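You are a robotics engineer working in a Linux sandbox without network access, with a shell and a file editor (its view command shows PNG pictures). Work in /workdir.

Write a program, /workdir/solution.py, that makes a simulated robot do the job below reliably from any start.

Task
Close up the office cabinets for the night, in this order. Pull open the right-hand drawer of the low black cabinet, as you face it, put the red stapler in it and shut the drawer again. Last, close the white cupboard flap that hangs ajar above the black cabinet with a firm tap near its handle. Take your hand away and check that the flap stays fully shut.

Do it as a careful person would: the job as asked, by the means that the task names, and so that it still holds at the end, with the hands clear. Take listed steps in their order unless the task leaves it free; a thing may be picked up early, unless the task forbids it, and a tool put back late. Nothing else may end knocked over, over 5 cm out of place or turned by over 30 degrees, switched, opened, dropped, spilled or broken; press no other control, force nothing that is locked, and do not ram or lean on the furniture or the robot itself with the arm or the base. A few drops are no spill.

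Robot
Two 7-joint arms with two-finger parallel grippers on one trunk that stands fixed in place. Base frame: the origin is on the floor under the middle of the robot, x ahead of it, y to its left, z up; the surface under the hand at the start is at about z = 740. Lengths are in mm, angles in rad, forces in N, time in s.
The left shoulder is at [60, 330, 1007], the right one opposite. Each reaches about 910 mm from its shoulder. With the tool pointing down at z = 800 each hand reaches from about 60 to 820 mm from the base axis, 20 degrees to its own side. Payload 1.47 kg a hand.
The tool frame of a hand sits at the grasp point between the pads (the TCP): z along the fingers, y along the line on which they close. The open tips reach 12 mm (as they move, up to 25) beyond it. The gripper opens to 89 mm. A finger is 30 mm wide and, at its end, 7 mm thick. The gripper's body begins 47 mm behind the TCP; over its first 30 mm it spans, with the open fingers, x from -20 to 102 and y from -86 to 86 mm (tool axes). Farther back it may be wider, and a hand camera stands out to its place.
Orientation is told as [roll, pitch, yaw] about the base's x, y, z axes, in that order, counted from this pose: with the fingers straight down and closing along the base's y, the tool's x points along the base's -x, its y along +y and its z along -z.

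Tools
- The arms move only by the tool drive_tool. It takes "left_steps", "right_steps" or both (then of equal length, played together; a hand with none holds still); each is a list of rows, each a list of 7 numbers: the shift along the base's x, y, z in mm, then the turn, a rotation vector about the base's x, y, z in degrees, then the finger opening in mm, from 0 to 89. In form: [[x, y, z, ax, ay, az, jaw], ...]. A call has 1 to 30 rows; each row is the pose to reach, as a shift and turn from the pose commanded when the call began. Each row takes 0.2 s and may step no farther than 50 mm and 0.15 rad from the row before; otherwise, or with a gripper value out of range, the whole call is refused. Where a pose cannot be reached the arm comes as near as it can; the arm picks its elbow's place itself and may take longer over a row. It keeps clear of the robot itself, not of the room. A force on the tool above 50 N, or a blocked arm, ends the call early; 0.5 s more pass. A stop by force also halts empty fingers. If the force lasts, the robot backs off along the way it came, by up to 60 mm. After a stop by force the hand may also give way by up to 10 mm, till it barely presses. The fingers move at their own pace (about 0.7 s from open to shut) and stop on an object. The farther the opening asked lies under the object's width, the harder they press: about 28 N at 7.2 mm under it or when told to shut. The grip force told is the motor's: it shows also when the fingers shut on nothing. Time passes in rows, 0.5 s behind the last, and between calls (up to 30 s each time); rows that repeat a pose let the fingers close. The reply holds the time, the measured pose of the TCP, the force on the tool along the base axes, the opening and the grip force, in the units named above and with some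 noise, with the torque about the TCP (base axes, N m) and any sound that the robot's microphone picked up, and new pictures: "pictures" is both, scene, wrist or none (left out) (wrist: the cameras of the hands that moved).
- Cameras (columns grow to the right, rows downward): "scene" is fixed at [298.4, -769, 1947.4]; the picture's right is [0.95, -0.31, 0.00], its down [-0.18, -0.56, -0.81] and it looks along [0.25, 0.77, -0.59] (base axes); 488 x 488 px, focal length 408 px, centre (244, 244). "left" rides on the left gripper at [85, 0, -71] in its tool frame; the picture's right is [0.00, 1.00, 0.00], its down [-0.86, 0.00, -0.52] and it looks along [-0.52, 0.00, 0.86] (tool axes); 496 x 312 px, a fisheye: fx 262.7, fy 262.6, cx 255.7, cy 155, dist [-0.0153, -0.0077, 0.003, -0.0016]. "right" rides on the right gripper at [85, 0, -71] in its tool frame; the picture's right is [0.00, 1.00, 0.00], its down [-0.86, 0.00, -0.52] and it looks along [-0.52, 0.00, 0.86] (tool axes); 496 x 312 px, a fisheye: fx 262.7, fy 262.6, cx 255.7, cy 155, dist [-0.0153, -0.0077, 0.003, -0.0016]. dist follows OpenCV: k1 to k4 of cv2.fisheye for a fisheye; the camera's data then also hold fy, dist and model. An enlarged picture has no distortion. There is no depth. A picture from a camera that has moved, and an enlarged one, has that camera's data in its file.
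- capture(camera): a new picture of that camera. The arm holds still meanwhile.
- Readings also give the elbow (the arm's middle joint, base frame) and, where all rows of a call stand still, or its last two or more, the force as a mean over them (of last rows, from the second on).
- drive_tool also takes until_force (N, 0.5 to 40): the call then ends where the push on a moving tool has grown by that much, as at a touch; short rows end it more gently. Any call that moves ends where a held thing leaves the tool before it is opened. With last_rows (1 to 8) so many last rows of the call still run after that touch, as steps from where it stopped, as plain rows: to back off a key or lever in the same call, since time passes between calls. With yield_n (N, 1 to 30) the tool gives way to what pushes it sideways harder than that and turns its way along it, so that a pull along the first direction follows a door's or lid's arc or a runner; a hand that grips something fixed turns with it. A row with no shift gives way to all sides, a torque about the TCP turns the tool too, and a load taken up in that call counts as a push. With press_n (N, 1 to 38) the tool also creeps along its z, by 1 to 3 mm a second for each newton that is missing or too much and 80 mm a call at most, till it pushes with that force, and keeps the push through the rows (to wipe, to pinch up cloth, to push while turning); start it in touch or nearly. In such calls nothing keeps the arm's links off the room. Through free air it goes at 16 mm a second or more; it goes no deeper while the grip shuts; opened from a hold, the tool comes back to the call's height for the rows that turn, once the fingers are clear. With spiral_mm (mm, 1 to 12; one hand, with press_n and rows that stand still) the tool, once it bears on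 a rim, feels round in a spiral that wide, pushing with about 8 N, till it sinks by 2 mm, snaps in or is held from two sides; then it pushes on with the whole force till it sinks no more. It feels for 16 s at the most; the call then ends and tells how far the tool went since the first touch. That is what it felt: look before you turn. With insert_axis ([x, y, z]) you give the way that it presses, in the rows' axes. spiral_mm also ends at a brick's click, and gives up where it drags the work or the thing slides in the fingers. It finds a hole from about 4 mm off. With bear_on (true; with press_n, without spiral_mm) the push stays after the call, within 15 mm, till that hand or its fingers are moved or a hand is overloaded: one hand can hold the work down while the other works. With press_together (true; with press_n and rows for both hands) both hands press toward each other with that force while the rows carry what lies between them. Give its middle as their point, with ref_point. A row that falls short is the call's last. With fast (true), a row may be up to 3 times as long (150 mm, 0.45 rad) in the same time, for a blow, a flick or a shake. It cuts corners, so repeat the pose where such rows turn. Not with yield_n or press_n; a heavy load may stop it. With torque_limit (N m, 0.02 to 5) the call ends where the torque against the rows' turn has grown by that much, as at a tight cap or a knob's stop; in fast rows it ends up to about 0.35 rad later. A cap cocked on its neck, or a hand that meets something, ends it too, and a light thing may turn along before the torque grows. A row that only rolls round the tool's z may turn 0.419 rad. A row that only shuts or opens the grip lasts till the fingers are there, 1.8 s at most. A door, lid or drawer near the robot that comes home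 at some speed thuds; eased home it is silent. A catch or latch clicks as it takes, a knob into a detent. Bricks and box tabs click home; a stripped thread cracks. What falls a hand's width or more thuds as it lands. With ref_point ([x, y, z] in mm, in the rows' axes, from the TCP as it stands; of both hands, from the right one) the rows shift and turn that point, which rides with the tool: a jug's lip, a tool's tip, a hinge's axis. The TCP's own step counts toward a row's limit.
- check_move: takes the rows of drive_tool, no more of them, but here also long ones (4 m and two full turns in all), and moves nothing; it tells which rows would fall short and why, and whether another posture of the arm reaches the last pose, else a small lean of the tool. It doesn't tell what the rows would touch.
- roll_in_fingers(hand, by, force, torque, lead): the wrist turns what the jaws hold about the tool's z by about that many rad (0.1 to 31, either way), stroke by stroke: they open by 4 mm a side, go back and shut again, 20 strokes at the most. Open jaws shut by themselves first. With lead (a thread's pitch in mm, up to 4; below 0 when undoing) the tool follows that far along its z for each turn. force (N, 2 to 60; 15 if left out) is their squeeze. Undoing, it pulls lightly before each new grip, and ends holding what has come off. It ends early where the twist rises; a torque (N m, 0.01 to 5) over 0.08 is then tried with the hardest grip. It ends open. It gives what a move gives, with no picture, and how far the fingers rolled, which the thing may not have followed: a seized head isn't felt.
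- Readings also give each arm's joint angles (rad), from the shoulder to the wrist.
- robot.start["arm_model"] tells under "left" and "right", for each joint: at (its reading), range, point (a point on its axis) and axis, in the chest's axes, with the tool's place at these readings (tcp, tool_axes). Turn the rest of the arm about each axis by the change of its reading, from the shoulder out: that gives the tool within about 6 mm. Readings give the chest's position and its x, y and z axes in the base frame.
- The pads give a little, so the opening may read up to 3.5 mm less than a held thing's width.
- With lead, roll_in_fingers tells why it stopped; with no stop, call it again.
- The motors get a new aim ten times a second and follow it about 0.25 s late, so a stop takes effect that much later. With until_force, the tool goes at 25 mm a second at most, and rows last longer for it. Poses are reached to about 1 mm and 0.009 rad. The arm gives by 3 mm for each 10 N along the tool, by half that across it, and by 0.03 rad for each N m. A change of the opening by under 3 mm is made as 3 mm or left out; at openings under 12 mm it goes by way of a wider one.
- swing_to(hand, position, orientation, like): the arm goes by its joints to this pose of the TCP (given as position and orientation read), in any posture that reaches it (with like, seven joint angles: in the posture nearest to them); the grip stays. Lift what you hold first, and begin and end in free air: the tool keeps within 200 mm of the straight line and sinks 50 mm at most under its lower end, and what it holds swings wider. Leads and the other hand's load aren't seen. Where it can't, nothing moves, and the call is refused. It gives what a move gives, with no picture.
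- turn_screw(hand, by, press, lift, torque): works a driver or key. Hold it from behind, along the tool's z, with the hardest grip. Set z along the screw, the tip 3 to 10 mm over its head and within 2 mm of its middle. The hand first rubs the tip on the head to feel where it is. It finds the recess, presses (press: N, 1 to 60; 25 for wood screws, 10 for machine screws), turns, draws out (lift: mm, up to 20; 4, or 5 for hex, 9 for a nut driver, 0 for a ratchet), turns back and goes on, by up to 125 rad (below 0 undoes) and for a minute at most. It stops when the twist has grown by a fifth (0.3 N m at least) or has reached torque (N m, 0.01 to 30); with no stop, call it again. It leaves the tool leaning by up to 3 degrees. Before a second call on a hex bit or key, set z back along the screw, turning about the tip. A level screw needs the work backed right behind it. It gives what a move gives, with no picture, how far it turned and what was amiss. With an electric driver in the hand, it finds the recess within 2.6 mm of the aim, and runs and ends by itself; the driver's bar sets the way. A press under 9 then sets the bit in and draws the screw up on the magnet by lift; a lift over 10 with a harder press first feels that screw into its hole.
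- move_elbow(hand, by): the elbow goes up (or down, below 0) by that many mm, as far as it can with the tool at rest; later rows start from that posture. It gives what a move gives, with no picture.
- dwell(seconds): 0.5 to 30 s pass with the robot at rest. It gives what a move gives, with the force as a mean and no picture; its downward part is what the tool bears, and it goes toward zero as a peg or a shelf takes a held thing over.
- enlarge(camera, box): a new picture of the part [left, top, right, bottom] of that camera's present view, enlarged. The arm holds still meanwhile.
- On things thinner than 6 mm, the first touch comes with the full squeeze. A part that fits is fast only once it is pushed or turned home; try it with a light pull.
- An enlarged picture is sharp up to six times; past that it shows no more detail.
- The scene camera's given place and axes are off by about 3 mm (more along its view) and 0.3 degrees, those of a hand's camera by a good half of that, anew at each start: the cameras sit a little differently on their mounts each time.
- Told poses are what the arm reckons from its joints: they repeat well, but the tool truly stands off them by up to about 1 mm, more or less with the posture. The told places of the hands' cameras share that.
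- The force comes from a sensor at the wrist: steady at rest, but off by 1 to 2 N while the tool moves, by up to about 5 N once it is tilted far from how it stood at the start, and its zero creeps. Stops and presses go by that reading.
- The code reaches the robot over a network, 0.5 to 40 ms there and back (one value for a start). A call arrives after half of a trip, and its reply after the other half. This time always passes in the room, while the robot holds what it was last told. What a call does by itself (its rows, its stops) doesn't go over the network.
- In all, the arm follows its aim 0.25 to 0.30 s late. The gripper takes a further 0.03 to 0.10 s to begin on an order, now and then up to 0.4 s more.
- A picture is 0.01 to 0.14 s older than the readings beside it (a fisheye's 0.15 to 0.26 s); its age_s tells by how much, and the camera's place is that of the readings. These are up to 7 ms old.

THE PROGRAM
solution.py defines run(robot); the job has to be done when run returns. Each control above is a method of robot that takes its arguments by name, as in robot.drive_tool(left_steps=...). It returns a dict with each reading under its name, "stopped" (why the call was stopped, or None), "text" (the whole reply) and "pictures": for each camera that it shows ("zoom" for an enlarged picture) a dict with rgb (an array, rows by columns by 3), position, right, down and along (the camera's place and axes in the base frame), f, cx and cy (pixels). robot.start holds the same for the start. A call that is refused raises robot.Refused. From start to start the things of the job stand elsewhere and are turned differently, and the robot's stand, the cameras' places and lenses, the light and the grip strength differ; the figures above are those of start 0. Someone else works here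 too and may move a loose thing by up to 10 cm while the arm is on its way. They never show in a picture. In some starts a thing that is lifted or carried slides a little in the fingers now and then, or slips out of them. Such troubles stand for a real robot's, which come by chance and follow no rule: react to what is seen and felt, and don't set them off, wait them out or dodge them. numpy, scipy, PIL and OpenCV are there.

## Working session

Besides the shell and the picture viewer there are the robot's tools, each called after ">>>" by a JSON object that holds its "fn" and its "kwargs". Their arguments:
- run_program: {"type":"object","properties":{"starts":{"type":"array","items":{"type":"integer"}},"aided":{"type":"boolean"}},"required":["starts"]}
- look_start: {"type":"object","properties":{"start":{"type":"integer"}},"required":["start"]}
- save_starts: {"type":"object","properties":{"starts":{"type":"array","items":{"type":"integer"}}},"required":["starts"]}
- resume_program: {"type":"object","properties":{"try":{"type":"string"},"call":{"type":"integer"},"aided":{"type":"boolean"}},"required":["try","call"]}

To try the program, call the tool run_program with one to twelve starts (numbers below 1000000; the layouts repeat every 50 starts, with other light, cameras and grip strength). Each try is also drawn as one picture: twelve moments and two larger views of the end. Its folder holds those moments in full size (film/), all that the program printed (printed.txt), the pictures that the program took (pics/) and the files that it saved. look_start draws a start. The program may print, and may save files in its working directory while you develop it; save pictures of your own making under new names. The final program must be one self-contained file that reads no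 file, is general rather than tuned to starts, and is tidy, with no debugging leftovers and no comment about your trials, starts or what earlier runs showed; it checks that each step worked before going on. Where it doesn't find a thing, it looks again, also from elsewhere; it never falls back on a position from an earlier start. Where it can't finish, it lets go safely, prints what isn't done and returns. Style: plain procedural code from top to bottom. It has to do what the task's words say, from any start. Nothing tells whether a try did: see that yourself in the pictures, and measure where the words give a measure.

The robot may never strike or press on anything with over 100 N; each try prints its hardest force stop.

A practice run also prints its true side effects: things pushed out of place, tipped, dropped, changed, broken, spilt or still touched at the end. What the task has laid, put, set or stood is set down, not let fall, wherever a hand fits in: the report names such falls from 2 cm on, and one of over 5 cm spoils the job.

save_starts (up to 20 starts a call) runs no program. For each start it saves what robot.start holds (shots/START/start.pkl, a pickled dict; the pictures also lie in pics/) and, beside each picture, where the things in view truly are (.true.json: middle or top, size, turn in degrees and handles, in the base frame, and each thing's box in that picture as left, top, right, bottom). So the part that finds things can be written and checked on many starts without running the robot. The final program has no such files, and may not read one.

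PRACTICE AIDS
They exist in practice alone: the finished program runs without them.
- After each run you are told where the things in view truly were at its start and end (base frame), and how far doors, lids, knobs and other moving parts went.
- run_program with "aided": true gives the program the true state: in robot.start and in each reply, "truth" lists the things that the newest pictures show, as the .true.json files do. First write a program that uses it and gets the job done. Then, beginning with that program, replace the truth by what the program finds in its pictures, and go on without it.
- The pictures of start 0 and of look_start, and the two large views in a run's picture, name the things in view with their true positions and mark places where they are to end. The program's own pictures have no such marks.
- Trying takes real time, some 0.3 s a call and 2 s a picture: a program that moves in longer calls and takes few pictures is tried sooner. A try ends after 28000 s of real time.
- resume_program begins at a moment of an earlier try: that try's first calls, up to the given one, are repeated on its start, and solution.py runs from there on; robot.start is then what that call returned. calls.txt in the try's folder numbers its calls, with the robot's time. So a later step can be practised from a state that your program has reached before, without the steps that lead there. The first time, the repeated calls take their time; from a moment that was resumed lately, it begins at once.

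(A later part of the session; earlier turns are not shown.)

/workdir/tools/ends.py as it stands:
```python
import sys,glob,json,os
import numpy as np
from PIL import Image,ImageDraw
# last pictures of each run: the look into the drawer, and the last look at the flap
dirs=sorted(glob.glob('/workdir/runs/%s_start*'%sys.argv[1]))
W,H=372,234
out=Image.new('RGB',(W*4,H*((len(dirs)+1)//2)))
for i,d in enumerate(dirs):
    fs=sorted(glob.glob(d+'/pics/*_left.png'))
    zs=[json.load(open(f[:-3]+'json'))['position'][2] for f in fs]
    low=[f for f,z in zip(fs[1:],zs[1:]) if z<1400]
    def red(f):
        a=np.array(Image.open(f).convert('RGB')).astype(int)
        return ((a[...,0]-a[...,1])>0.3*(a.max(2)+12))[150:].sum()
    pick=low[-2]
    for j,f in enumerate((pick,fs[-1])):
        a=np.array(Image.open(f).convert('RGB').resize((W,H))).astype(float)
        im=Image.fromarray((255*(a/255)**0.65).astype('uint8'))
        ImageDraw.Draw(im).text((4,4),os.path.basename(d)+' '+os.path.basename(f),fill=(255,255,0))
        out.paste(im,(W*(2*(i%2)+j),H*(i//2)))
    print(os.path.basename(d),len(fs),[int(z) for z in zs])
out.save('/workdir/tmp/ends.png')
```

>>> {"fn": "run_program", "kwargs": {"starts": [700,701,702,703,704,705,706,707,708,709,710,711]}}

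```text
start 700: the program ran to its end; ended at 119 s after 61 calls; force stops 0; side effects: none; picture: runs/084_start700/film.png
truly, at the start (base frame, mm): right base drawer middle [864.0, 174.0, 841.0], slid to 0.0 (shut 0.0, open 374.0); stapler middle [824.0, 18.0, 971.0], turned 133.0 degrees; right cupboard flap middle [687.0, 285.0, 1580.0], turned to 20.0 degrees (shut 0.0, open 85.0); price list middle [544.0, 375.0, 959.0], turned 39.0 degrees; colour meter middle [442.0, -397.0, 855.0], turned -105.0 degrees; service log middle [283.0, 636.0, 961.0], turned 45.0 degrees; hole punch lever middle [710.0, 252.0, 1013.0], turned to -0.0 degrees (shut 0.0, open 16.0)
truly, at the end (base frame, mm): right base drawer middle [864.0, 174.0, 841.0], slid to 0.2 (shut 0.0, open 374.0); right cupboard flap middle [737.0, 336.0, 1571.0], turned to 0.0 degrees (shut 0.0, open 85.0); mains cable spool middle [417.0, -785.0, 925.0], turned -135.0 degrees
truly, parts that move: right base drawer slides from 0 (shut) to 374 (open) mm: 0 at the start, 0 to 296.9 on the way, 0.2 at the end; right cupboard flap turns from 0 (shut) to 85 (open) degrees: 20 at the start, 0 to 20 on the way, 0 at the end; hole punch lever turns from 0 (shut) to 16 (open) degrees: -0 at the start, -0 to -0 on the way, -0 at the end; stapler arm turns from 0 (shut) to 9 (open) degrees: -0 at the start, -0 to -0 on the way, -0 at the end; middle base drawer slides from 0 (shut) to 374 (open) mm: 0 at the start, 0 to 0 on the way, 0 at the end; right base door turns from 0 (shut) to 100 (open) degrees: 0 at the start, 0 to 0 on the way, 0 at the end
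Done: the stapler is in the shut drawer, and the flap stays shut.

start 701: the program ran to its end; ended at 121 s after 63 calls; force stops 0; side effects: none; picture: runs/084_start701/film.png
truly, at the start (base frame, mm): right base drawer middle [899.0, 138.0, 841.0], slid to 0.0 (shut 0.0, open 374.0); stapler middle [831.0, 66.0, 971.0], turned -25.0 degrees; right cupboard flap middle [722.0, 250.0, 1580.0], turned to 20.0 degrees (shut 0.0, open 85.0); price list middle [580.0, 339.0, 959.0], turned 39.0 degrees; service log middle [318.0, 601.0, 961.0], turned 45.0 degrees; colour meter middle [477.0, -432.0, 855.0], turned -105.0 degrees
truly, at the end (base frame, mm): right base drawer middle [899.0, 138.0, 841.0], slid to -0.0 (shut 0.0, open 374.0); right cupboard flap middle [773.0, 300.0, 1571.0], turned to -0.0 degrees (shut 0.0, open 85.0)
truly, parts that move: right base drawer slides from 0 (shut) to 374 (open) mm: 0 at the start, 0 to 296.5 on the way, -0 at the end; right cupboard flap turns from 0 (shut) to 85 (open) degrees: 20 at the start, -0 to 20 on the way, -0 at the end; stapler arm turns from 0 (shut) to 9 (open) degrees: -0 at the start, -0 to -0 on the way, -0 at the end; hole punch lever turns from 0 (shut) to 16 (open) degrees: -0 at the start, -0 to -0 on the way, -0 at the end; middle base drawer slides from 0 (shut) to 374 (open) mm: 0 at the start, 0 to 0 on the way, 0 at the end; right base door turns from 0 (shut) to 100 (open) degrees: 0 at the start, 0 to 0 on the way, 0 at the end
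Done: the stapler is in the shut drawer, and the flap stays shut.

start 702: the program ran to its end; ended at 151 s after 86 calls; force stops 0; side effects: none; picture: runs/084_start702/film.png
truly, at the start (base frame, mm): right base drawer middle [864.0, 174.0, 841.0], slid to 0.0 (shut 0.0, open 374.0); stapler middle [850.0, 146.0, 971.0], turned -47.0 degrees; right cupboard flap middle [687.0, 285.0, 1580.0], turned to 20.0 degrees (shut 0.0, open 85.0); price list middle [544.0, 375.0, 959.0], turned 39.0 degrees; colour meter middle [442.0, -397.0, 855.0], turned -105.0 degrees; service log middle [283.0, 636.0, 961.0], turned 45.0 degrees; hole punch lever middle [710.0, 252.0, 1013.0], turned to -0.0 degrees (shut 0.0, open 16.0)
truly, at the end (base frame, mm): right base drawer middle [864.0, 174.0, 841.0], slid to -0.0 (shut 0.0, open 374.0); right cupboard flap middle [737.0, 336.0, 1571.0], turned to 0.0 degrees (shut 0.0, open 85.0); mains cable spool middle [417.0, -785.0, 925.0], turned -135.0 degrees
truly, parts that move: right base drawer slides from 0 (shut) to 374 (open) mm: 0 at the start, 0 to 295.7 on the way, -0 at the end; right cupboard flap turns from 0 (shut) to 85 (open) degrees: 20 at the start, 0 to 20 on the way, 0 at the end; hole punch lever turns from 0 (shut) to 16 (open) degrees: -0 at the start, -0 to -0 on the way, -0 at the end; stapler arm turns from 0 (shut) to 9 (open) degrees: -0 at the start, -0 to 0.2 on the way, -0 at the end; middle base drawer slides from 0 (shut) to 374 (open) mm: 0 at the start, 0 to 0 on the way, 0 at the end; right base door turns from 0 (shut) to 100 (open) degrees: 0 at the start, 0 to 0 on the way, 0 at the end
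Done: the stapler is in the shut drawer, and the flap stays shut.

start 703: the program ran to its end; ended at 121 s after 64 calls; force stops 1, the hardest at 50 N; side effects: none; picture: runs/084_start703/film.png
truly, at the start (base frame, mm): right base drawer middle [899.0, 138.0, 841.0], slid to 0.0 (shut 0.0, open 374.0); stapler middle [882.0, 43.0, 971.0], turned 168.0 degrees; right cupboard flap middle [722.0, 250.0, 1580.0], turned to 20.0 degrees (shut 0.0, open 85.0); price list middle [580.0, 339.0, 959.0], turned 39.0 degrees; service log middle [318.0, 601.0, 961.0], turned 45.0 degrees; colour meter middle [477.0, -432.0, 855.0], turned -105.0 degrees
truly, at the end (base frame, mm): right base drawer middle [899.0, 138.0, 841.0], slid to -0.0 (shut 0.0, open 374.0); right cupboard flap middle [773.0, 300.0, 1571.0], turned to 0.0 degrees (shut 0.0, open 85.0)
truly, parts that move: right base drawer slides from 0 (shut) to 374 (open) mm: 0 at the start, 0 to 294.8 on the way, -0 at the end; right cupboard flap turns from 0 (shut) to 85 (open) degrees: 20 at the start, 0 to 20 on the way, 0 at the end; hole punch lever turns from 0 (shut) to 16 (open) degrees: -0 at the start, -0 to -0 on the way, -0 at the end; stapler arm turns from 0 (shut) to 9 (open) degrees: -0 at the start, -0 to 0.2 on the way, -0 at the end; middle base drawer slides from 0 (shut) to 374 (open) mm: 0 at the start, 0 to 0 on the way, 0 at the end; right base door turns from 0 (shut) to 100 (open) degrees: 0 at the start, 0 to 0 on the way, 0 at the end
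Done: the stapler is in the shut drawer, and the flap stays shut.

start 704: the program ran to its end; ended at 124 s after 64 calls; force stops 0; side effects: none; picture: runs/084_start704/film.png
truly, at the start (base frame, mm): right base drawer middle [828.0, 138.0, 841.0], slid to 0.0 (shut 0.0, open 374.0); stapler middle [730.0, 37.0, 971.0], turned -41.0 degrees; right cupboard flap middle [652.0, 250.0, 1580.0], turned to 20.0 degrees (shut 0.0, open 85.0); price list middle [509.0, 339.0, 959.0], turned 39.0 degrees; service log middle [247.0, 601.0, 961.0], turned 45.0 degrees; colour meter middle [407.0, -432.0, 855.0], turned -105.0 degrees; grants binder middle [594.0, 608.0, 1112.0], turned -45.0 degrees; leases binder middle [547.0, 655.0, 1112.0], turned -45.0 degrees; hole punch lever middle [674.0, 217.0, 1013.0], turned to -0.0 degrees (shut 0.0, open 16.0); travel binder middle [501.0, 701.0, 1112.0], turned -45.0 degrees; middle base drawer middle [516.0, 451.0, 841.0], slid to 0.0 (shut 0.0, open 374.0)
truly, at the end (base frame, mm): right base drawer middle [828.0, 138.0, 841.0], slid to 0.0 (shut 0.0, open 374.0); right cupboard flap middle [702.0, 300.0, 1571.0], turned to 0.0 degrees (shut 0.0, open 85.0); colour meter middle [407.0, -432.0, 855.0], turned -105.0 degrees; mains cable spool middle [382.0, -820.0, 925.0], turned -135.0 degrees
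truly, parts that move: right base drawer slides from 0 (shut) to 374 (open) mm: 0 at the start, 0 to 297.3 on the way, 0 at the end; right cupboard flap turns from 0 (shut) to 85 (open) degrees: 20 at the start, 0 to 20 on the way, 0 at the end; hole punch lever turns from 0 (shut) to 16 (open) degrees: -0 at the start, -0 to -0 on the way, -0 at the end; middle base drawer slides from 0 (shut) to 374 (open) mm: 0 at the start, 0 to 0 on the way, 0 at the end; stapler arm turns from 0 (shut) to 9 (open) degrees: -0 at the start, -0 to -0 on the way, -0 at the end; right base door turns from 0 (shut) to 100 (open) degrees: 0 at the start, 0 to 0 on the way, 0 at the end
Done: the stapler is in the shut drawer, and the flap stays shut.

start 705: the program ran to its end; ended at 125 s after 64 calls; force stops 0; side effects: none; picture: runs/084_start705/film.png
truly, at the start (base frame, mm): right base drawer middle [438.0, 734.0, 841.0], slid to 0.0 (shut 0.0, open 374.0); stapler middle [439.0, 661.0, 971.0], turned -11.0 degrees; right cupboard flap middle [234.0, 688.0, 1580.0], turned to 20.0 degrees (shut 0.0, open 85.0); hole punch lever middle [274.0, 680.0, 1013.0], turned to -0.0 degrees (shut 0.0, open 16.0); stapler arm middle [440.0, 661.0, 996.0], turned to -0.0 degrees (shut 0.0, open 9.0)
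truly, at the end (base frame, mm): right base drawer middle [438.0, 734.0, 841.0], slid to -0.0 (shut 0.0, open 374.0); right cupboard flap middle [234.0, 759.0, 1571.0], turned to 0.0 degrees (shut 0.0, open 85.0)
truly, parts that move: right base drawer slides from 0 (shut) to 374 (open) mm: 0 at the start, 0 to 298.6 on the way, -0 at the end; right cupboard flap turns from 0 (shut) to 85 (open) degrees: 20 at the start, 0 to 20 on the way, 0 at the end; hole punch lever turns from 0 (shut) to 16 (open) degrees: -0 at the start, -0 to -0 on the way, -0 at the end; stapler arm turns from 0 (shut) to 9 (open) degrees: -0 at the start, -0 to -0 on the way, -0 at the end; middle base drawer slides from 0 (shut) to 374 (open) mm: 0 at the start, 0 to 0 on the way, 0 at the end; right base door turns from 0 (shut) to 100 (open) degrees: 0 at the start, 0 to 0 on the way, 0 at the end
Done: the stapler is in the shut drawer, and the flap stays shut.

start 706: the program ran to its end; ended at 121 s after 63 calls; force stops 0; side effects: none; picture: runs/084_start706/film.png
truly, at the start (base frame, mm): right base drawer middle [864.0, 174.0, 841.0], slid to 0.0 (shut 0.0, open 374.0); stapler middle [843.0, 143.0, 971.0], turned 14.0 degrees; right cupboard flap middle [687.0, 285.0, 1580.0], turned to 20.0 degrees (shut 0.0, open 85.0); price list middle [544.0, 375.0, 959.0], turned 39.0 degrees; colour meter middle [442.0, -397.0, 855.0], turned -105.0 degrees; service log middle [283.0, 636.0, 961.0], turned 45.0 degrees; hole punch lever middle [710.0, 252.0, 1013.0], turned to -0.0 degrees (shut 0.0, open 16.0)
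truly, at the end (base frame, mm): right base drawer middle [864.0, 174.0, 841.0], slid to 0.0 (shut 0.0, open 374.0); right cupboard flap middle [737.0, 336.0, 1571.0], turned to -0.0 degrees (shut 0.0, open 85.0); mains cable spool middle [417.0, -785.0, 925.0], turned -135.0 degrees
truly, parts that move: right base drawer slides from 0 (shut) to 374 (open) mm: 0 at the start, 0 to 296.6 on the way, 0 at the end; right cupboard flap turns from 0 (shut) to 85 (open) degrees: 20 at the start, -0 to 20 on the way, -0 at the end; hole punch lever turns from 0 (shut) to 16 (open) degrees: -0 at the start, -0 to -0 on the way, -0 at the end; stapler arm turns from 0 (shut) to 9 (open) degrees: -0 at the start, -0 to -0 on the way, -0 at the end; middle base drawer slides from 0 (shut) to 374 (open) mm: 0 at the start, 0 to 0 on the way, 0 at the end; right base door turns from 0 (shut) to 100 (open) degrees: 0 at the start, 0 to 0 on the way, 0 at the end
Done: the stapler is in the shut drawer, and the flap stays shut.

start 707: the program ran to its end; ended at 157 s after 90 calls; force stops 0; side effects: none; picture: runs/084_start707/film.png
truly, at the start (base frame, mm): right base drawer middle [899.0, 138.0, 841.0], slid to 0.0 (shut 0.0, open 374.0); stapler middle [851.0, 21.0, 971.0], turned 68.0 degrees; right cupboard flap middle [722.0, 250.0, 1580.0], turned to 20.0 degrees (shut 0.0, open 85.0); price list middle [580.0, 339.0, 959.0], turned 39.0 degrees; service log middle [318.0, 601.0, 961.0], turned 45.0 degrees; colour meter middle [477.0, -432.0, 855.0], turned -105.0 degrees
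truly, at the end (base frame, mm): right base drawer middle [899.0, 138.0, 841.0], slid to -0.0 (shut 0.0, open 374.0); right cupboard flap middle [773.0, 300.0, 1571.0], turned to -0.0 degrees (shut 0.0, open 85.0)
truly, parts that move: right base drawer slides from 0 (shut) to 374 (open) mm: 0 at the start, 0 to 295.9 on the way, -0 at the end; right cupboard flap turns from 0 (shut) to 85 (open) degrees: 20 at the start, -0 to 20 on the way, -0 at the end; stapler arm turns from 0 (shut) to 9 (open) degrees: -0 at the start, -0 to 0.5 on the way, -0 at the end; hole punch lever turns from 0 (shut) to 16 (open) degrees: -0 at the start, -0 to -0 on the way, -0 at the end; middle base drawer slides from 0 (shut) to 374 (open) mm: 0 at the start, 0 to 0 on the way, 0 at the end; right base door turns from 0 (shut) to 100 (open) degrees: 0 at the start, 0 to 0 on the way, 0 at the end
Done: the stapler is in the shut drawer, and the flap stays shut.

start 708: the program ran to its end; ended at 135 s after 76 calls; force stops 0; side effects: none; picture: runs/084_start708/film.png
truly, at the start (base frame, mm): right base drawer middle [864.0, 174.0, 841.0], slid to 0.0 (shut 0.0, open 374.0); stapler middle [822.0, 45.0, 971.0], turned -176.0 degrees; right cupboard flap middle [687.0, 285.0, 1580.0], turned to 20.0 degrees (shut 0.0, open 85.0); price list middle [544.0, 375.0, 959.0], turned 39.0 degrees; colour meter middle [442.0, -397.0, 855.0], turned -105.0 degrees; service log middle [283.0, 636.0, 961.0], turned 45.0 degrees; hole punch lever middle [710.0, 252.0, 1013.0], turned to -0.0 degrees (shut 0.0, open 16.0)
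truly, at the end (base frame, mm): right base drawer middle [864.0, 174.0, 841.0], slid to -0.0 (shut 0.0, open 374.0); right cupboard flap middle [737.0, 336.0, 1571.0], turned to -0.0 degrees (shut 0.0, open 85.0); mains cable spool middle [417.0, -785.0, 925.0], turned -135.0 degrees
truly, parts that move: right base drawer slides from 0 (shut) to 374 (open) mm: 0 at the start, 0 to 296.3 on the way, -0 at the end; right cupboard flap turns from 0 (shut) to 85 (open) degrees: 20 at the start, -0 to 20 on the way, -0 at the end; hole punch lever turns from 0 (shut) to 16 (open) degrees: -0 at the start, -0 to -0 on the way, -0 at the end; stapler arm turns from 0 (shut) to 9 (open) degrees: -0 at the start, -0 to 0.1 on the way, -0 at the end; middle base drawer slides from 0 (shut) to 374 (open) mm: 0 at the start, 0 to 0 on the way, 0 at the end; right base door turns from 0 (shut) to 100 (open) degrees: 0 at the start, 0 to 0 on the way, 0 at the end
Done: the stapler is in the shut drawer, and the flap stays shut.

start 709: the program ran to its end; ended at 148 s after 86 calls; force stops 0; side effects: none; picture: runs/084_start709/film.png
truly, at the start (base frame, mm): right base drawer middle [864.0, 174.0, 841.0], slid to 0.0 (shut 0.0, open 374.0); stapler middle [870.0, 132.0, 971.0], turned 133.0 degrees; right cupboard flap middle [687.0, 285.0, 1580.0], turned to 20.0 degrees (shut 0.0, open 85.0); price list middle [544.0, 375.0, 959.0], turned 39.0 degrees; colour meter middle [442.0, -397.0, 855.0], turned -105.0 degrees; service log middle [283.0, 636.0, 961.0], turned 45.0 degrees; hole punch lever middle [710.0, 252.0, 1013.0], turned to -0.0 degrees (shut 0.0, open 16.0)
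truly, at the end (base frame, mm): right base drawer middle [864.0, 174.0, 841.0], slid to -0.0 (shut 0.0, open 374.0); right cupboard flap middle [737.0, 336.0, 1571.0], turned to -0.0 degrees (shut 0.0, open 85.0); mains cable spool middle [417.0, -785.0, 925.0], turned -135.0 degrees
truly, parts that move: right base drawer slides from 0 (shut) to 374 (open) mm: 0 at the start, 0 to 298.3 on the way, -0 at the end; right cupboard flap turns from 0 (shut) to 85 (open) degrees: 20 at the start, -0 to 20 on the way, -0 at the end; hole punch lever turns from 0 (shut) to 16 (open) degrees: -0 at the start, -0 to -0 on the way, -0 at the end; stapler arm turns from 0 (shut) to 9 (open) degrees: -0 at the start, -0 to 1.9 on the way, -0 at the end; middle base drawer slides from 0 (shut) to 374 (open) mm: 0 at the start, 0 to 0 on the way, 0 at the end; right base door turns from 0 (shut) to 100 (open) degrees: 0 at the start, 0 to 0 on the way, 0 at the end
Done: the stapler is in the shut drawer, and the flap stays shut.

start 710: the program ran to its end; ended at 154 s after 87 calls; force stops 0; side effects: none; picture: runs/084_start710/film.png
truly, at the start (base frame, mm): right base drawer middle [864.0, 174.0, 841.0], slid to 0.0 (shut 0.0, open 374.0); stapler middle [841.0, 83.0, 971.0], turned 91.0 degrees; right cupboard flap middle [687.0, 285.0, 1580.0], turned to 20.0 degrees (shut 0.0, open 85.0); price list middle [544.0, 375.0, 959.0], turned 39.0 degrees; colour meter middle [442.0, -397.0, 855.0], turned -105.0 degrees; service log middle [283.0, 636.0, 961.0], turned 45.0 degrees; hole punch lever middle [710.0, 252.0, 1013.0], turned to -0.0 degrees (shut 0.0, open 16.0)
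truly, at the end (base frame, mm): right base drawer middle [864.0, 174.0, 841.0], slid to -0.0 (shut 0.0, open 374.0); right cupboard flap middle [737.0, 335.0, 1571.0], turned to 0.1 degrees (shut 0.0, open 85.0); mains cable spool middle [417.0, -785.0, 925.0], turned -135.0 degrees
truly, parts that move: right base drawer slides from 0 (shut) to 374 (open) mm: 0 at the start, 0 to 296.6 on the way, -0 at the end; right cupboard flap turns from 0 (shut) to 85 (open) degrees: 20 at the start, 0.1 to 20 on the way, 0.1 at the end; hole punch lever turns from 0 (shut) to 16 (open) degrees: -0 at the start, -0 to -0 on the way, -0 at the end; stapler arm turns from 0 (shut) to 9 (open) degrees: -0 at the start, -0 to 0.3 on the way, -0 at the end; middle base drawer slides from 0 (shut) to 374 (open) mm: 0 at the start, 0 to 0 on the way, 0 at the end; right base door turns from 0 (shut) to 100 (open) degrees: 0 at the start, 0 to 0 on the way, 0 at the end
Done: the stapler is in the shut drawer, and the flap stays shut.

start 711: the program ran to its end; ended at 122 s after 64 calls; force stops 0; side effects: none; picture: runs/084_start711/film.png
truly, at the start (base frame, mm): right base drawer middle [828.0, 138.0, 841.0], slid to 0.0 (shut 0.0, open 374.0); stapler middle [804.0, 42.0, 971.0], turned 7.0 degrees; right cupboard flap middle [652.0, 250.0, 1580.0], turned to 20.0 degrees (shut 0.0, open 85.0); price list middle [509.0, 339.0, 959.0], turned 39.0 degrees; service log middle [247.0, 601.0, 961.0], turned 45.0 degrees; colour meter middle [407.0, -432.0, 855.0], turned -105.0 degrees; grants binder middle [594.0, 608.0, 1112.0], turned -45.0 degrees; leases binder middle [547.0, 655.0, 1112.0], turned -45.0 degrees; hole punch lever middle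 [674.0, 217.0, 1013.0], turned to -0.0 degrees (shut 0.0, open 16.0); travel binder middle [501.0, 701.0, 1112.0], turned -45.0 degrees; middle base drawer middle [516.0, 451.0, 841.0], slid to 0.0 (shut 0.0, open 374.0)
truly, at the end (base frame, mm): right base drawer middle [828.0, 138.0, 841.0], slid to 0.0 (shut 0.0, open 374.0); right cupboard flap middle [702.0, 300.0, 1571.0], turned to 0.1 degrees (shut 0.0, open 85.0); colour meter middle [407.0, -432.0, 855.0], turned -105.0 degrees; mains cable spool middle [382.0, -820.0, 925.0], turned -135.0 degrees
truly, parts that move: right base drawer slides from 0 (shut) to 374 (open) mm: 0 at the start, 0 to 297.8 on the way, 0 at the end; right cupboard flap turns from 0 (shut) to 85 (open) degrees: 20 at the start, 0.1 to 20 on the way, 0.1 at the end; hole punch lever turns from 0 (shut) to 16 (open) degrees: -0 at the start, -0 to -0 on the way, -0 at the end; middle base drawer slides from 0 (shut) to 374 (open) mm: 0 at the start, 0 to 0 on the way, 0 at the end; stapler arm turns from 0 (shut) to 9 (open) degrees: -0 at the start, -0 to -0 on the way, -0 at the end; right base door turns from 0 (shut) to 100 (open) degrees: 0 at the start, 0 to 0 on the way, 0 at the end
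Done: the stapler is in the shut drawer, and the flap stays shut.
```

```bash
cd /workdir && python3 tools/ends.py 084 | cut -c1-20
```

```text
084_start700 13 [129
084_start701 13 [129
084_start702 19 [130
084_start703 13 [129
084_start704 13 [130
084_start705 13 [129
084_start706 13 [129
084_start707 20 [129
084_start708 17 [129
084_start709 19 [129
084_start710 19 [129
084_start711 13 [129
```

View /workdir/tmp/ends.png

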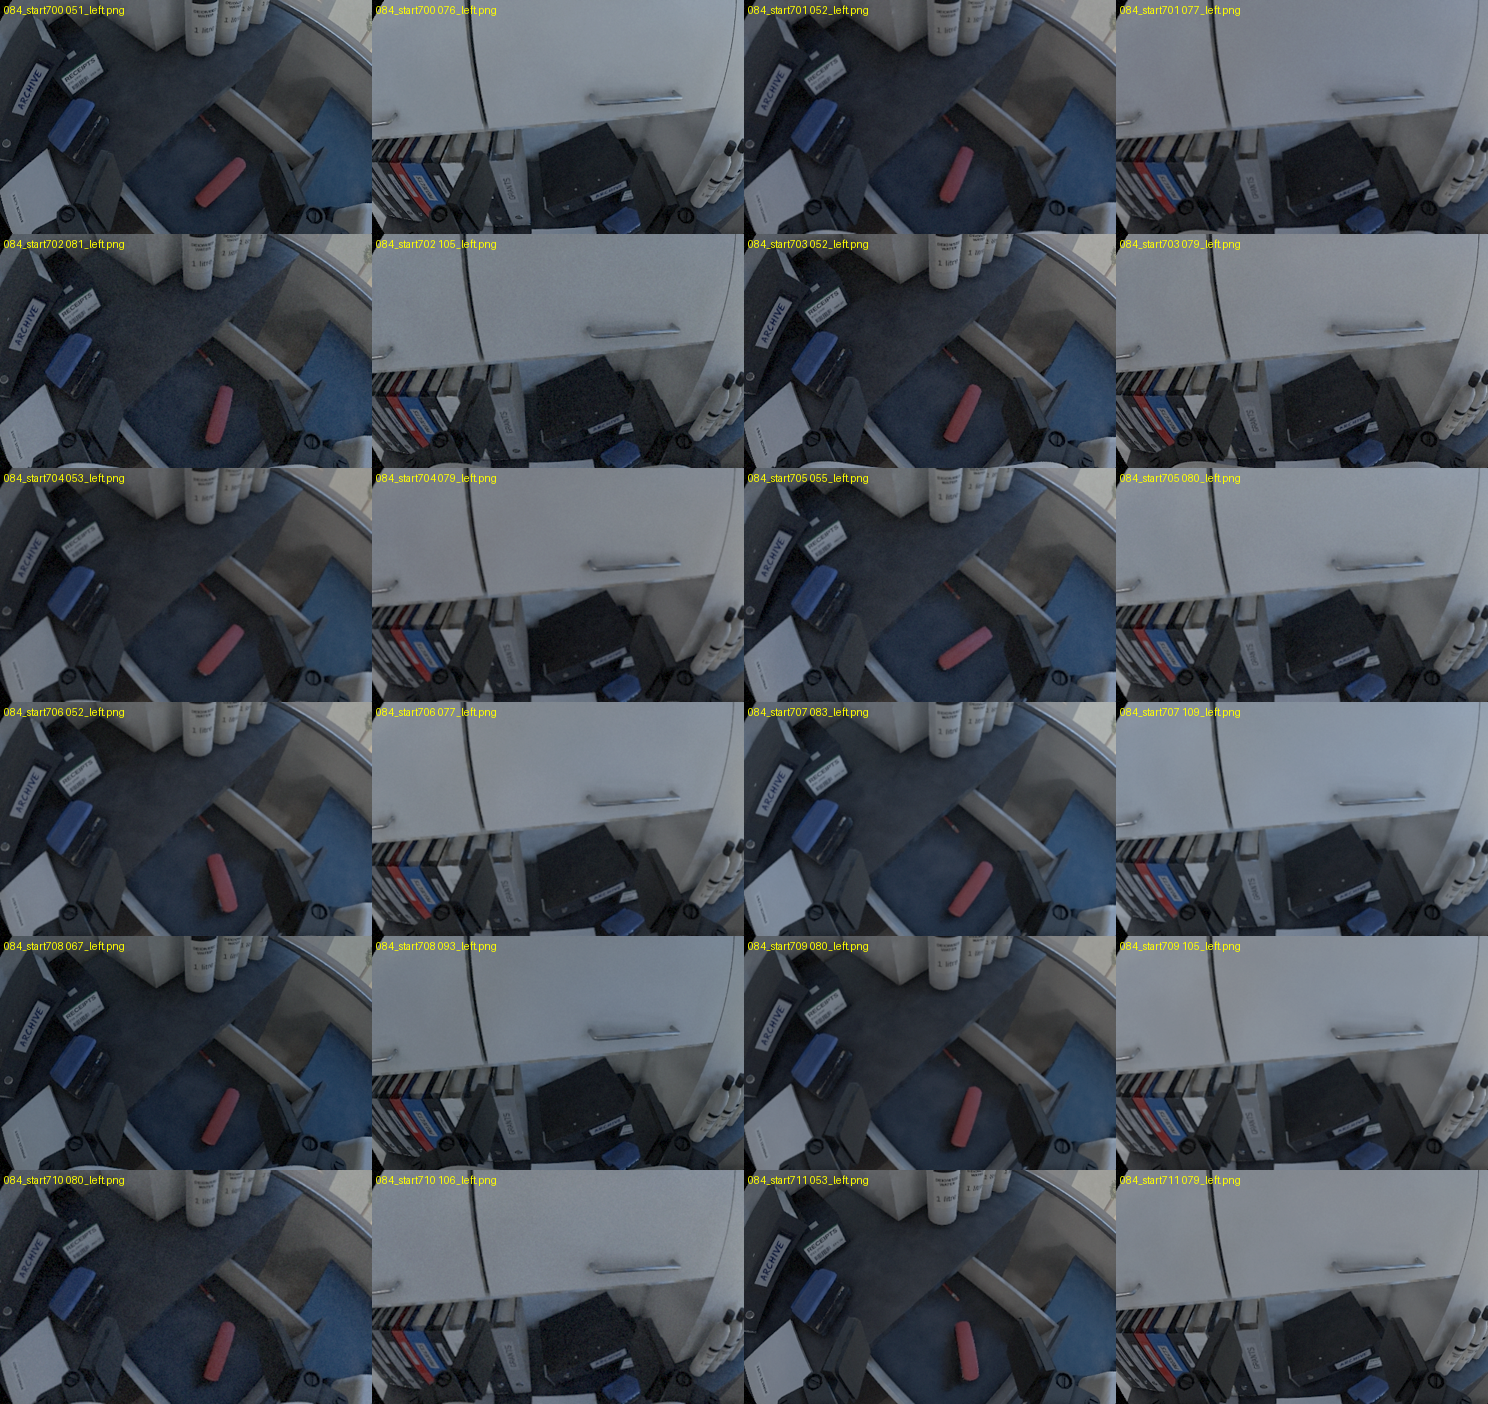

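>>> {"fn": "run_program", "kwargs": {"starts": [712,713,714,715,716,717,718,719,720,721,722,723]}}

```text
start 712: the program ran to its end; ended at 154 s after 87 calls; force stops 0; side effects: none; picture: runs/085_start712/film.png
truly, at the start (base frame, mm): right base drawer middle [864.0, 174.0, 841.0], slid to 0.0 (shut 0.0, open 374.0); stapler middle [841.0, 66.0, 971.0], turned 66.0 degrees; right cupboard flap middle [687.0, 285.0, 1580.0], turned to 20.0 degrees (shut 0.0, open 85.0); price list middle [544.0, 375.0, 959.0], turned 39.0 degrees; colour meter middle [442.0, -397.0, 855.0], turned -105.0 degrees; service log middle [283.0, 636.0, 961.0], turned 45.0 degrees; hole punch lever middle [710.0, 252.0, 1013.0], turned to -0.0 degrees (shut 0.0, open 16.0)
truly, at the end (base frame, mm): right base drawer middle [864.0, 174.0, 841.0], slid to -0.0 (shut 0.0, open 374.0); right cupboard flap middle [737.0, 336.0, 1571.0], turned to 0.0 degrees (shut 0.0, open 85.0); mains cable spool middle [417.0, -785.0, 925.0], turned -135.0 degrees
truly, parts that move: right base drawer slides from 0 (shut) to 374 (open) mm: 0 at the start, 0 to 296.5 on the way, -0 at the end; right cupboard flap turns from 0 (shut) to 85 (open) degrees: 20 at the start, 0 to 20 on the way, 0 at the end; hole punch lever turns from 0 (shut) to 16 (open) degrees: -0 at the start, -0 to -0 on the way, -0 at the end; stapler arm turns from 0 (shut) to 9 (open) degrees: -0 at the start, -0 to 0.1 on the way, -0 at the end; middle base drawer slides from 0 (shut) to 374 (open) mm: 0 at the start, 0 to 0 on the way, 0 at the end; right base door turns from 0 (shut) to 100 (open) degrees: 0 at the start, 0 to 0 on the way, 0 at the end
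Done: the stapler is in the shut drawer, and the flap stays shut.

start 713: the program ran to its end; ended at 172 s after 96 calls; force stops 1, the hardest at 50 N; side effects: none; picture: runs/085_start713/film.png
truly, at the start (base frame, mm): right base drawer middle [438.0, 734.0, 841.0], slid to 0.0 (shut 0.0, open 374.0); stapler middle [438.0, 740.0, 971.0], turned -2.0 degrees; right cupboard flap middle [234.0, 688.0, 1580.0], turned to 20.0 degrees (shut 0.0, open 85.0); hole punch lever middle [274.0, 680.0, 1013.0], turned to -0.0 degrees (shut 0.0, open 16.0)
truly, at the end (base frame, mm): right base drawer middle [438.0, 734.0, 841.0], slid to -0.0 (shut 0.0, open 374.0); right cupboard flap middle [234.0, 759.0, 1571.0], turned to 0.0 degrees (shut 0.0, open 85.0)
truly, parts that move: right base drawer slides from 0 (shut) to 374 (open) mm: 0 at the start, 0 to 298.4 on the way, -0 at the end; right cupboard flap turns from 0 (shut) to 85 (open) degrees: 20 at the start, -0 to 20 on the way, 0 at the end; hole punch lever turns from 0 (shut) to 16 (open) degrees: -0 at the start, -0 to -0 on the way, -0 at the end; stapler arm turns from 0 (shut) to 9 (open) degrees: -0 at the start, -0 to 1.3 on the way, -0 at the end; middle base drawer slides from 0 (shut) to 374 (open) mm: 0 at the start, 0 to 0 on the way, 0 at the end; right base door turns from 0 (shut) to 100 (open) degrees: 0 at the start, 0 to 0 on the way, 0 at the end
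Done: the stapler is in the shut drawer, and the flap stays shut.

start 714: the program ran to its end; ended at 204 s after 135 calls; force stops 1, the hardest at 50 N; side effects: none; picture: runs/085_start714/film.png
truly, at the start (base frame, mm): right base drawer middle [864.0, 174.0, 841.0], slid to 0.0 (shut 0.0, open 374.0); stapler middle [822.0, 82.0, 971.0], turned -69.0 degrees; right cupboard flap middle [687.0, 285.0, 1580.0], turned to 20.0 degrees (shut 0.0, open 85.0); price list middle [544.0, 375.0, 959.0], turned 39.0 degrees; colour meter middle [442.0, -397.0, 855.0], turned -105.0 degrees; service log middle [283.0, 636.0, 961.0], turned 45.0 degrees; hole punch lever middle [710.0, 252.0, 1013.0], turned to -0.0 degrees (shut 0.0, open 16.0)
truly, at the end (base frame, mm): right base drawer middle [864.0, 174.0, 841.0], slid to 0.0 (shut 0.0, open 374.0); right cupboard flap middle [737.0, 336.0, 1571.0], turned to 0.0 degrees (shut 0.0, open 85.0); mains cable spool middle [417.0, -785.0, 925.0], turned -135.0 degrees
truly, parts that move: right base drawer slides from 0 (shut) to 374 (open) mm: 0 at the start, 0 to 297.2 on the way, 0 at the end; right cupboard flap turns from 0 (shut) to 85 (open) degrees: 20 at the start, 0 to 20 on the way, 0 at the end; hole punch lever turns from 0 (shut) to 16 (open) degrees: -0 at the start, -0 to -0 on the way, -0 at the end; stapler arm turns from 0 (shut) to 9 (open) degrees: -0 at the start, -0 to 0.2 on the way, -0 at the end; middle base drawer slides from 0 (shut) to 374 (open) mm: 0 at the start, 0 to 0 on the way, 0 at the end; right base door turns from 0 (shut) to 100 (open) degrees: 0 at the start, 0 to 0 on the way, 0 at the end
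The stapler slipped out of the fingers.
Done: the stapler is in the shut drawer, and the flap stays shut.

start 715: the program ran to its end; ended at 126 s after 64 calls; force stops 0; side effects: none; picture: runs/085_start715/film.png
truly, at the start (base frame, mm): right base drawer middle [864.0, 174.0, 841.0], slid to 0.0 (shut 0.0, open 374.0); stapler middle [868.0, 101.0, 971.0], turned 145.0 degrees; right cupboard flap middle [687.0, 285.0, 1580.0], turned to 20.0 degrees (shut 0.0, open 85.0); price list middle [544.0, 375.0, 959.0], turned 39.0 degrees; colour meter middle [442.0, -397.0, 855.0], turned -105.0 degrees; service log middle [283.0, 636.0, 961.0], turned 45.0 degrees; hole punch lever middle [710.0, 252.0, 1013.0], turned to -0.0 degrees (shut 0.0, open 16.0)
truly, at the end (base frame, mm): right base drawer middle [864.0, 174.0, 841.0], slid to 0.0 (shut 0.0, open 374.0); right cupboard flap middle [737.0, 336.0, 1571.0], turned to 0.0 degrees (shut 0.0, open 85.0); mains cable spool middle [417.0, -785.0, 925.0], turned -135.0 degrees
truly, parts that move: right base drawer slides from 0 (shut) to 374 (open) mm: 0 at the start, 0 to 296.1 on the way, 0 at the end; right cupboard flap turns from 0 (shut) to 85 (open) degrees: 20 at the start, 0 to 20 on the way, 0 at the end; hole punch lever turns from 0 (shut) to 16 (open) degrees: -0 at the start, -0 to -0 on the way, -0 at the end; stapler arm turns from 0 (shut) to 9 (open) degrees: -0 at the start, -0 to -0 on the way, -0 at the end; middle base drawer slides from 0 (shut) to 374 (open) mm: 0 at the start, 0 to 0 on the way, 0 at the end; right base door turns from 0 (shut) to 100 (open) degrees: 0 at the start, 0 to 0 on the way, 0 at the end
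Done: the stapler is in the shut drawer, and the flap stays shut.

start 716: the program ran to its end; ended at 132 s after 73 calls; force stops 0; side effects: none; picture: runs/085_start716/film.png
truly, at the start (base frame, mm): right base drawer middle [864.0, 174.0, 841.0], slid to 0.0 (shut 0.0, open 374.0); stapler middle [800.0, 43.0, 971.0], turned 142.0 degrees; right cupboard flap middle [687.0, 285.0, 1580.0], turned to 20.0 degrees (shut 0.0, open 85.0); price list middle [544.0, 375.0, 959.0], turned 39.0 degrees; colour meter middle [442.0, -397.0, 855.0], turned -105.0 degrees; service log middle [283.0, 636.0, 961.0], turned 45.0 degrees; hole punch lever middle [710.0, 252.0, 1013.0], turned to -0.0 degrees (shut 0.0, open 16.0)
truly, at the end (base frame, mm): right base drawer middle [864.0, 174.0, 841.0], slid to 0.0 (shut 0.0, open 374.0); right cupboard flap middle [737.0, 336.0, 1571.0], turned to 0.0 degrees (shut 0.0, open 85.0); mains cable spool middle [417.0, -785.0, 925.0], turned -135.0 degrees
truly, parts that move: right base drawer slides from 0 (shut) to 374 (open) mm: 0 at the start, 0 to 296.7 on the way, 0 at the end; right cupboard flap turns from 0 (shut) to 85 (open) degrees: 20 at the start, 0 to 20 on the way, 0 at the end; hole punch lever turns from 0 (shut) to 16 (open) degrees: -0 at the start, -0 to -0 on the way, -0 at the end; stapler arm turns from 0 (shut) to 9 (open) degrees: -0 at the start, -0 to 2.8 on the way, -0 at the end; middle base drawer slides from 0 (shut) to 374 (open) mm: 0 at the start, 0 to 0 on the way, 0 at the end; right base door turns from 0 (shut) to 100 (open) degrees: 0 at the start, 0 to 0 on the way, 0 at the end
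Done: the stapler is in the shut drawer, and the flap stays shut.

start 717: the program ran to its end; ended at 122 s after 64 calls; force stops 0; side effects: none; picture: runs/085_start717/film.png
truly, at the start (base frame, mm): right base drawer middle [438.0, 734.0, 841.0], slid to 0.0 (shut 0.0, open 374.0); stapler middle [451.0, 603.0, 971.0], turned -15.0 degrees; right cupboard flap middle [234.0, 688.0, 1580.0], turned to 20.0 degrees (shut 0.0, open 85.0); stapler arm middle [452.0, 603.0, 996.0], turned to -0.0 degrees (shut 0.0, open 9.0); hole punch lever middle [274.0, 680.0, 1013.0], turned to -0.0 degrees (shut 0.0, open 16.0)
truly, at the end (base frame, mm): right base drawer middle [438.0, 734.0, 841.0], slid to 0.0 (shut 0.0, open 374.0); right cupboard flap middle [234.0, 759.0, 1571.0], turned to 0.0 degrees (shut 0.0, open 85.0)
truly, parts that move: right base drawer slides from 0 (shut) to 374 (open) mm: 0 at the start, 0 to 298.2 on the way, 0 at the end; right cupboard flap turns from 0 (shut) to 85 (open) degrees: 20 at the start, 0 to 20 on the way, 0 at the end; stapler arm turns from 0 (shut) to 9 (open) degrees: -0 at the start, -0 to -0 on the way, -0 at the end; hole punch lever turns from 0 (shut) to 16 (open) degrees: -0 at the start, -0 to -0 on the way, -0 at the end; middle base drawer slides from 0 (shut) to 374 (open) mm: 0 at the start, 0 to 0 on the way, 0 at the end; right base door turns from 0 (shut) to 100 (open) degrees: 0 at the start, 0 to 0 on the way, 0 at the end
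Done: the stapler is in the shut drawer, and the flap stays shut.

start 718: the program ran to its end; ended at 151 s after 87 calls; force stops 1, the hardest at 50 N; side effects: none; picture: runs/085_start718/film.png
truly, at the start (base frame, mm): right base drawer middle [864.0, 174.0, 841.0], slid to 0.0 (shut 0.0, open 374.0); stapler middle [849.0, 156.0, 971.0], turned -20.0 degrees; right cupboard flap middle [687.0, 285.0, 1580.0], turned to 20.0 degrees (shut 0.0, open 85.0); price list middle [544.0, 375.0, 959.0], turned 39.0 degrees; colour meter middle [442.0, -397.0, 855.0], turned -105.0 degrees; service log middle [283.0, 636.0, 961.0], turned 45.0 degrees; hole punch lever middle [710.0, 252.0, 1013.0], turned to -0.0 degrees (shut 0.0, open 16.0)
truly, at the end (base frame, mm): right base drawer middle [864.0, 174.0, 841.0], slid to 0.0 (shut 0.0, open 374.0); right cupboard flap middle [737.0, 336.0, 1571.0], turned to 0.0 degrees (shut 0.0, open 85.0); mains cable spool middle [417.0, -785.0, 925.0], turned -135.0 degrees
truly, parts that move: right base drawer slides from 0 (shut) to 374 (open) mm: 0 at the start, 0 to 297.8 on the way, 0 at the end; right cupboard flap turns from 0 (shut) to 85 (open) degrees: 20 at the start, 0 to 20 on the way, 0 at the end; hole punch lever turns from 0 (shut) to 16 (open) degrees: -0 at the start, -0 to -0 on the way, -0 at the end; stapler arm turns from 0 (shut) to 9 (open) degrees: -0 at the start, -0 to 0.2 on the way, -0 at the end; middle base drawer slides from 0 (shut) to 374 (open) mm: 0 at the start, 0 to 0 on the way, 0 at the end; right base door turns from 0 (shut) to 100 (open) degrees: 0 at the start, 0 to 0 on the way, 0 at the end
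Done: the stapler is in the shut drawer, and the flap stays shut.

start 719: the program ran to its end; ended at 157 s after 88 calls; force stops 1, the hardest at 50 N; side effects: none; picture: runs/085_start719/film.png
truly, at the start (base frame, mm): right base drawer middle [864.0, 174.0, 841.0], slid to 0.0 (shut 0.0, open 374.0); stapler middle [844.0, 88.0, 971.0], turned -108.0 degrees; right cupboard flap middle [687.0, 285.0, 1580.0], turned to 20.0 degrees (shut 0.0, open 85.0); price list middle [544.0, 375.0, 959.0], turned 39.0 degrees; colour meter middle [442.0, -397.0, 855.0], turned -105.0 degrees; service log middle [283.0, 636.0, 961.0], turned 45.0 degrees; hole punch lever middle [710.0, 252.0, 1013.0], turned to -0.0 degrees (shut 0.0, open 16.0)
truly, at the end (base frame, mm): right base drawer middle [864.0, 174.0, 841.0], slid to 0.0 (shut 0.0, open 374.0); right cupboard flap middle [737.0, 336.0, 1571.0], turned to 0.0 degrees (shut 0.0, open 85.0); mains cable spool middle [417.0, -785.0, 925.0], turned -135.0 degrees
truly, parts that move: right base drawer slides from 0 (shut) to 374 (open) mm: 0 at the start, 0 to 297.3 on the way, 0 at the end; right cupboard flap turns from 0 (shut) to 85 (open) degrees: 20 at the start, 0 to 20 on the way, 0 at the end; hole punch lever turns from 0 (shut) to 16 (open) degrees: -0 at the start, -0 to -0 on the way, -0 at the end; stapler arm turns from 0 (shut) to 9 (open) degrees: -0 at the start, -0 to 4.1 on the way, -0 at the end; middle base drawer slides from 0 (shut) to 374 (open) mm: 0 at the start, 0 to 0 on the way, 0 at the end; right base door turns from 0 (shut) to 100 (open) degrees: 0 at the start, 0 to 0 on the way, 0 at the end
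Done: the stapler is in the shut drawer, and the flap stays shut.

start 720: the program ran to its end; ended at 121 s after 65 calls; force stops 0; side effects: none; picture: runs/085_start720/film.png
truly, at the start (base frame, mm): right base drawer middle [828.0, 138.0, 841.0], slid to 0.0 (shut 0.0, open 374.0); stapler middle [783.0, 39.0, 971.0], turned -173.0 degrees; right cupboard flap middle [652.0, 250.0, 1580.0], turned to 20.0 degrees (shut 0.0, open 85.0); price list middle [509.0, 339.0, 959.0], turned 39.0 degrees; service log middle [247.0, 601.0, 961.0], turned 45.0 degrees; colour meter middle [407.0, -432.0, 855.0], turned -105.0 degrees; grants binder middle [594.0, 608.0, 1112.0], turned -45.0 degrees; leases binder middle [547.0, 655.0, 1112.0], turned -45.0 degrees; hole punch lever middle [674.0, 217.0, 1013.0], turned to -0.0 degrees (shut 0.0, open 16.0); travel binder middle [501.0, 701.0, 1112.0], turned -45.0 degrees; middle base drawer middle [516.0, 451.0, 841.0], slid to 0.0 (shut 0.0, open 374.0)
truly, at the end (base frame, mm): right base drawer middle [828.0, 138.0, 841.0], slid to 0.0 (shut 0.0, open 374.0); right cupboard flap middle [702.0, 300.0, 1571.0], turned to -0.0 degrees (shut 0.0, open 85.0); colour meter middle [407.0, -432.0, 855.0], turned -105.0 degrees; mains cable spool middle [382.0, -820.0, 925.0], turned -135.0 degrees
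truly, parts that move: right base drawer slides from 0 (shut) to 374 (open) mm: 0 at the start, 0 to 296.5 on the way, 0 at the end; right cupboard flap turns from 0 (shut) to 85 (open) degrees: 20 at the start, -0 to 20 on the way, -0 at the end; hole punch lever turns from 0 (shut) to 16 (open) degrees: -0 at the start, -0 to -0 on the way, -0 at the end; middle base drawer slides from 0 (shut) to 374 (open) mm: 0 at the start, 0 to 0 on the way, 0 at the end; stapler arm turns from 0 (shut) to 9 (open) degrees: -0 at the start, -0 to -0 on the way, -0 at the end; right base door turns from 0 (shut) to 100 (open) degrees: 0 at the start, 0 to 0 on the way, 0 at the end
Done: the stapler is in the shut drawer, and the flap stays shut.

start 721: the program ran to its end; ended at 155 s after 86 calls; force stops 0; side effects: none; picture: runs/085_start721/film.png
truly, at the start (base frame, mm): right base drawer middle [899.0, 138.0, 841.0], slid to 0.0 (shut 0.0, open 374.0); stapler middle [835.0, 76.0, 971.0], turned -71.0 degrees; right cupboard flap middle [722.0, 250.0, 1580.0], turned to 20.0 degrees (shut 0.0, open 85.0); price list middle [580.0, 339.0, 959.0], turned 39.0 degrees; service log middle [318.0, 601.0, 961.0], turned 45.0 degrees; colour meter middle [477.0, -432.0, 855.0], turned -105.0 degrees
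truly, at the end (base frame, mm): right base drawer middle [899.0, 138.0, 841.0], slid to 0.0 (shut 0.0, open 374.0); right cupboard flap middle [773.0, 300.0, 1571.0], turned to -0.0 degrees (shut 0.0, open 85.0)
truly, parts that move: right base drawer slides from 0 (shut) to 374 (open) mm: 0 at the start, 0 to 296.3 on the way, 0 at the end; right cupboard flap turns from 0 (shut) to 85 (open) degrees: 20 at the start, -0 to 20 on the way, -0 at the end; stapler arm turns from 0 (shut) to 9 (open) degrees: -0 at the start, -0 to -0 on the way, -0 at the end; hole punch lever turns from 0 (shut) to 16 (open) degrees: -0 at the start, -0 to -0 on the way, -0 at the end; middle base drawer slides from 0 (shut) to 374 (open) mm: 0 at the start, 0 to 0 on the way, 0 at the end; right base door turns from 0 (shut) to 100 (open) degrees: 0 at the start, 0 to 0 on the way, 0 at the end
Done: the stapler is in the shut drawer, and the flap stays shut.

start 722: the program ran to its end; ended at 167 s after 98 calls; force stops 0; side effects: none; picture: runs/085_start722/film.png
truly, at the start (base frame, mm): right base drawer middle [899.0, 138.0, 841.0], slid to 0.0 (shut 0.0, open 374.0); stapler middle [875.0, 69.0, 971.0], turned -1.0 degrees; right cupboard flap middle [722.0, 250.0, 1580.0], turned to 20.0 degrees (shut 0.0, open 85.0); price list middle [580.0, 339.0, 959.0], turned 39.0 degrees; service log middle [318.0, 601.0, 961.0], turned 45.0 degrees; colour meter middle [477.0, -432.0, 855.0], turned -105.0 degrees
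truly, at the end (base frame, mm): right base drawer middle [899.0, 138.0, 841.0], slid to 0.0 (shut 0.0, open 374.0); right cupboard flap middle [773.0, 300.0, 1571.0], turned to 0.0 degrees (shut 0.0, open 85.0)
truly, parts that move: right base drawer slides from 0 (shut) to 374 (open) mm: 0 at the start, 0 to 296.2 on the way, 0 at the end; right cupboard flap turns from 0 (shut) to 85 (open) degrees: 20 at the start, 0 to 20 on the way, 0 at the end; hole punch lever turns from 0 (shut) to 16 (open) degrees: -0 at the start, -0 to -0 on the way, -0 at the end; stapler arm turns from 0 (shut) to 9 (open) degrees: -0 at the start, -0 to 0.4 on the way, -0 at the end; middle base drawer slides from 0 (shut) to 374 (open) mm: 0 at the start, 0 to 0 on the way, 0 at the end; right base door turns from 0 (shut) to 100 (open) degrees: 0 at the start, 0 to 0 on the way, 0 at the end
Done: the stapler is in the shut drawer, and the flap stays shut.

start 723: the program ran to its end; ended at 137 s after 76 calls; force stops 0; side effects: none; picture: runs/085_start723/film.png
truly, at the start (base frame, mm): right base drawer middle [864.0, 174.0, 841.0], slid to 0.0 (shut 0.0, open 374.0); stapler middle [841.0, 93.0, 971.0], turned -4.0 degrees; right cupboard flap middle [687.0, 285.0, 1580.0], turned to 20.0 degrees (shut 0.0, open 85.0); price list middle [544.0, 375.0, 959.0], turned 39.0 degrees; colour meter middle [442.0, -397.0, 855.0], turned -105.0 degrees; service log middle [283.0, 636.0, 961.0], turned 45.0 degrees; hole punch lever middle [710.0, 252.0, 1013.0], turned to -0.0 degrees (shut 0.0, open 16.0)
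truly, at the end (base frame, mm): right base drawer middle [864.0, 174.0, 841.0], slid to 0.0 (shut 0.0, open 374.0); right cupboard flap middle [737.0, 336.0, 1571.0], turned to 0.0 degrees (shut 0.0, open 85.0); mains cable spool middle [417.0, -785.0, 925.0], turned -135.0 degrees
truly, parts that move: right base drawer slides from 0 (shut) to 374 (open) mm: 0 at the start, 0 to 298 on the way, 0 at the end; right cupboard flap turns from 0 (shut) to 85 (open) degrees: 20 at the start, 0 to 20 on the way, 0 at the end; hole punch lever turns from 0 (shut) to 16 (open) degrees: -0 at the start, -0 to -0 on the way, -0 at the end; stapler arm turns from 0 (shut) to 9 (open) degrees: -0 at the start, -0 to -0 on the way, -0 at the end; middle base drawer slides from 0 (shut) to 374 (open) mm: 0 at the start, 0 to 0 on the way, 0 at the end; right base door turns from 0 (shut) to 100 (open) degrees: 0 at the start, 0 to 0 on the way, 0 at the end
Done: the stapler is in the shut drawer, and the flap stays shut.
```

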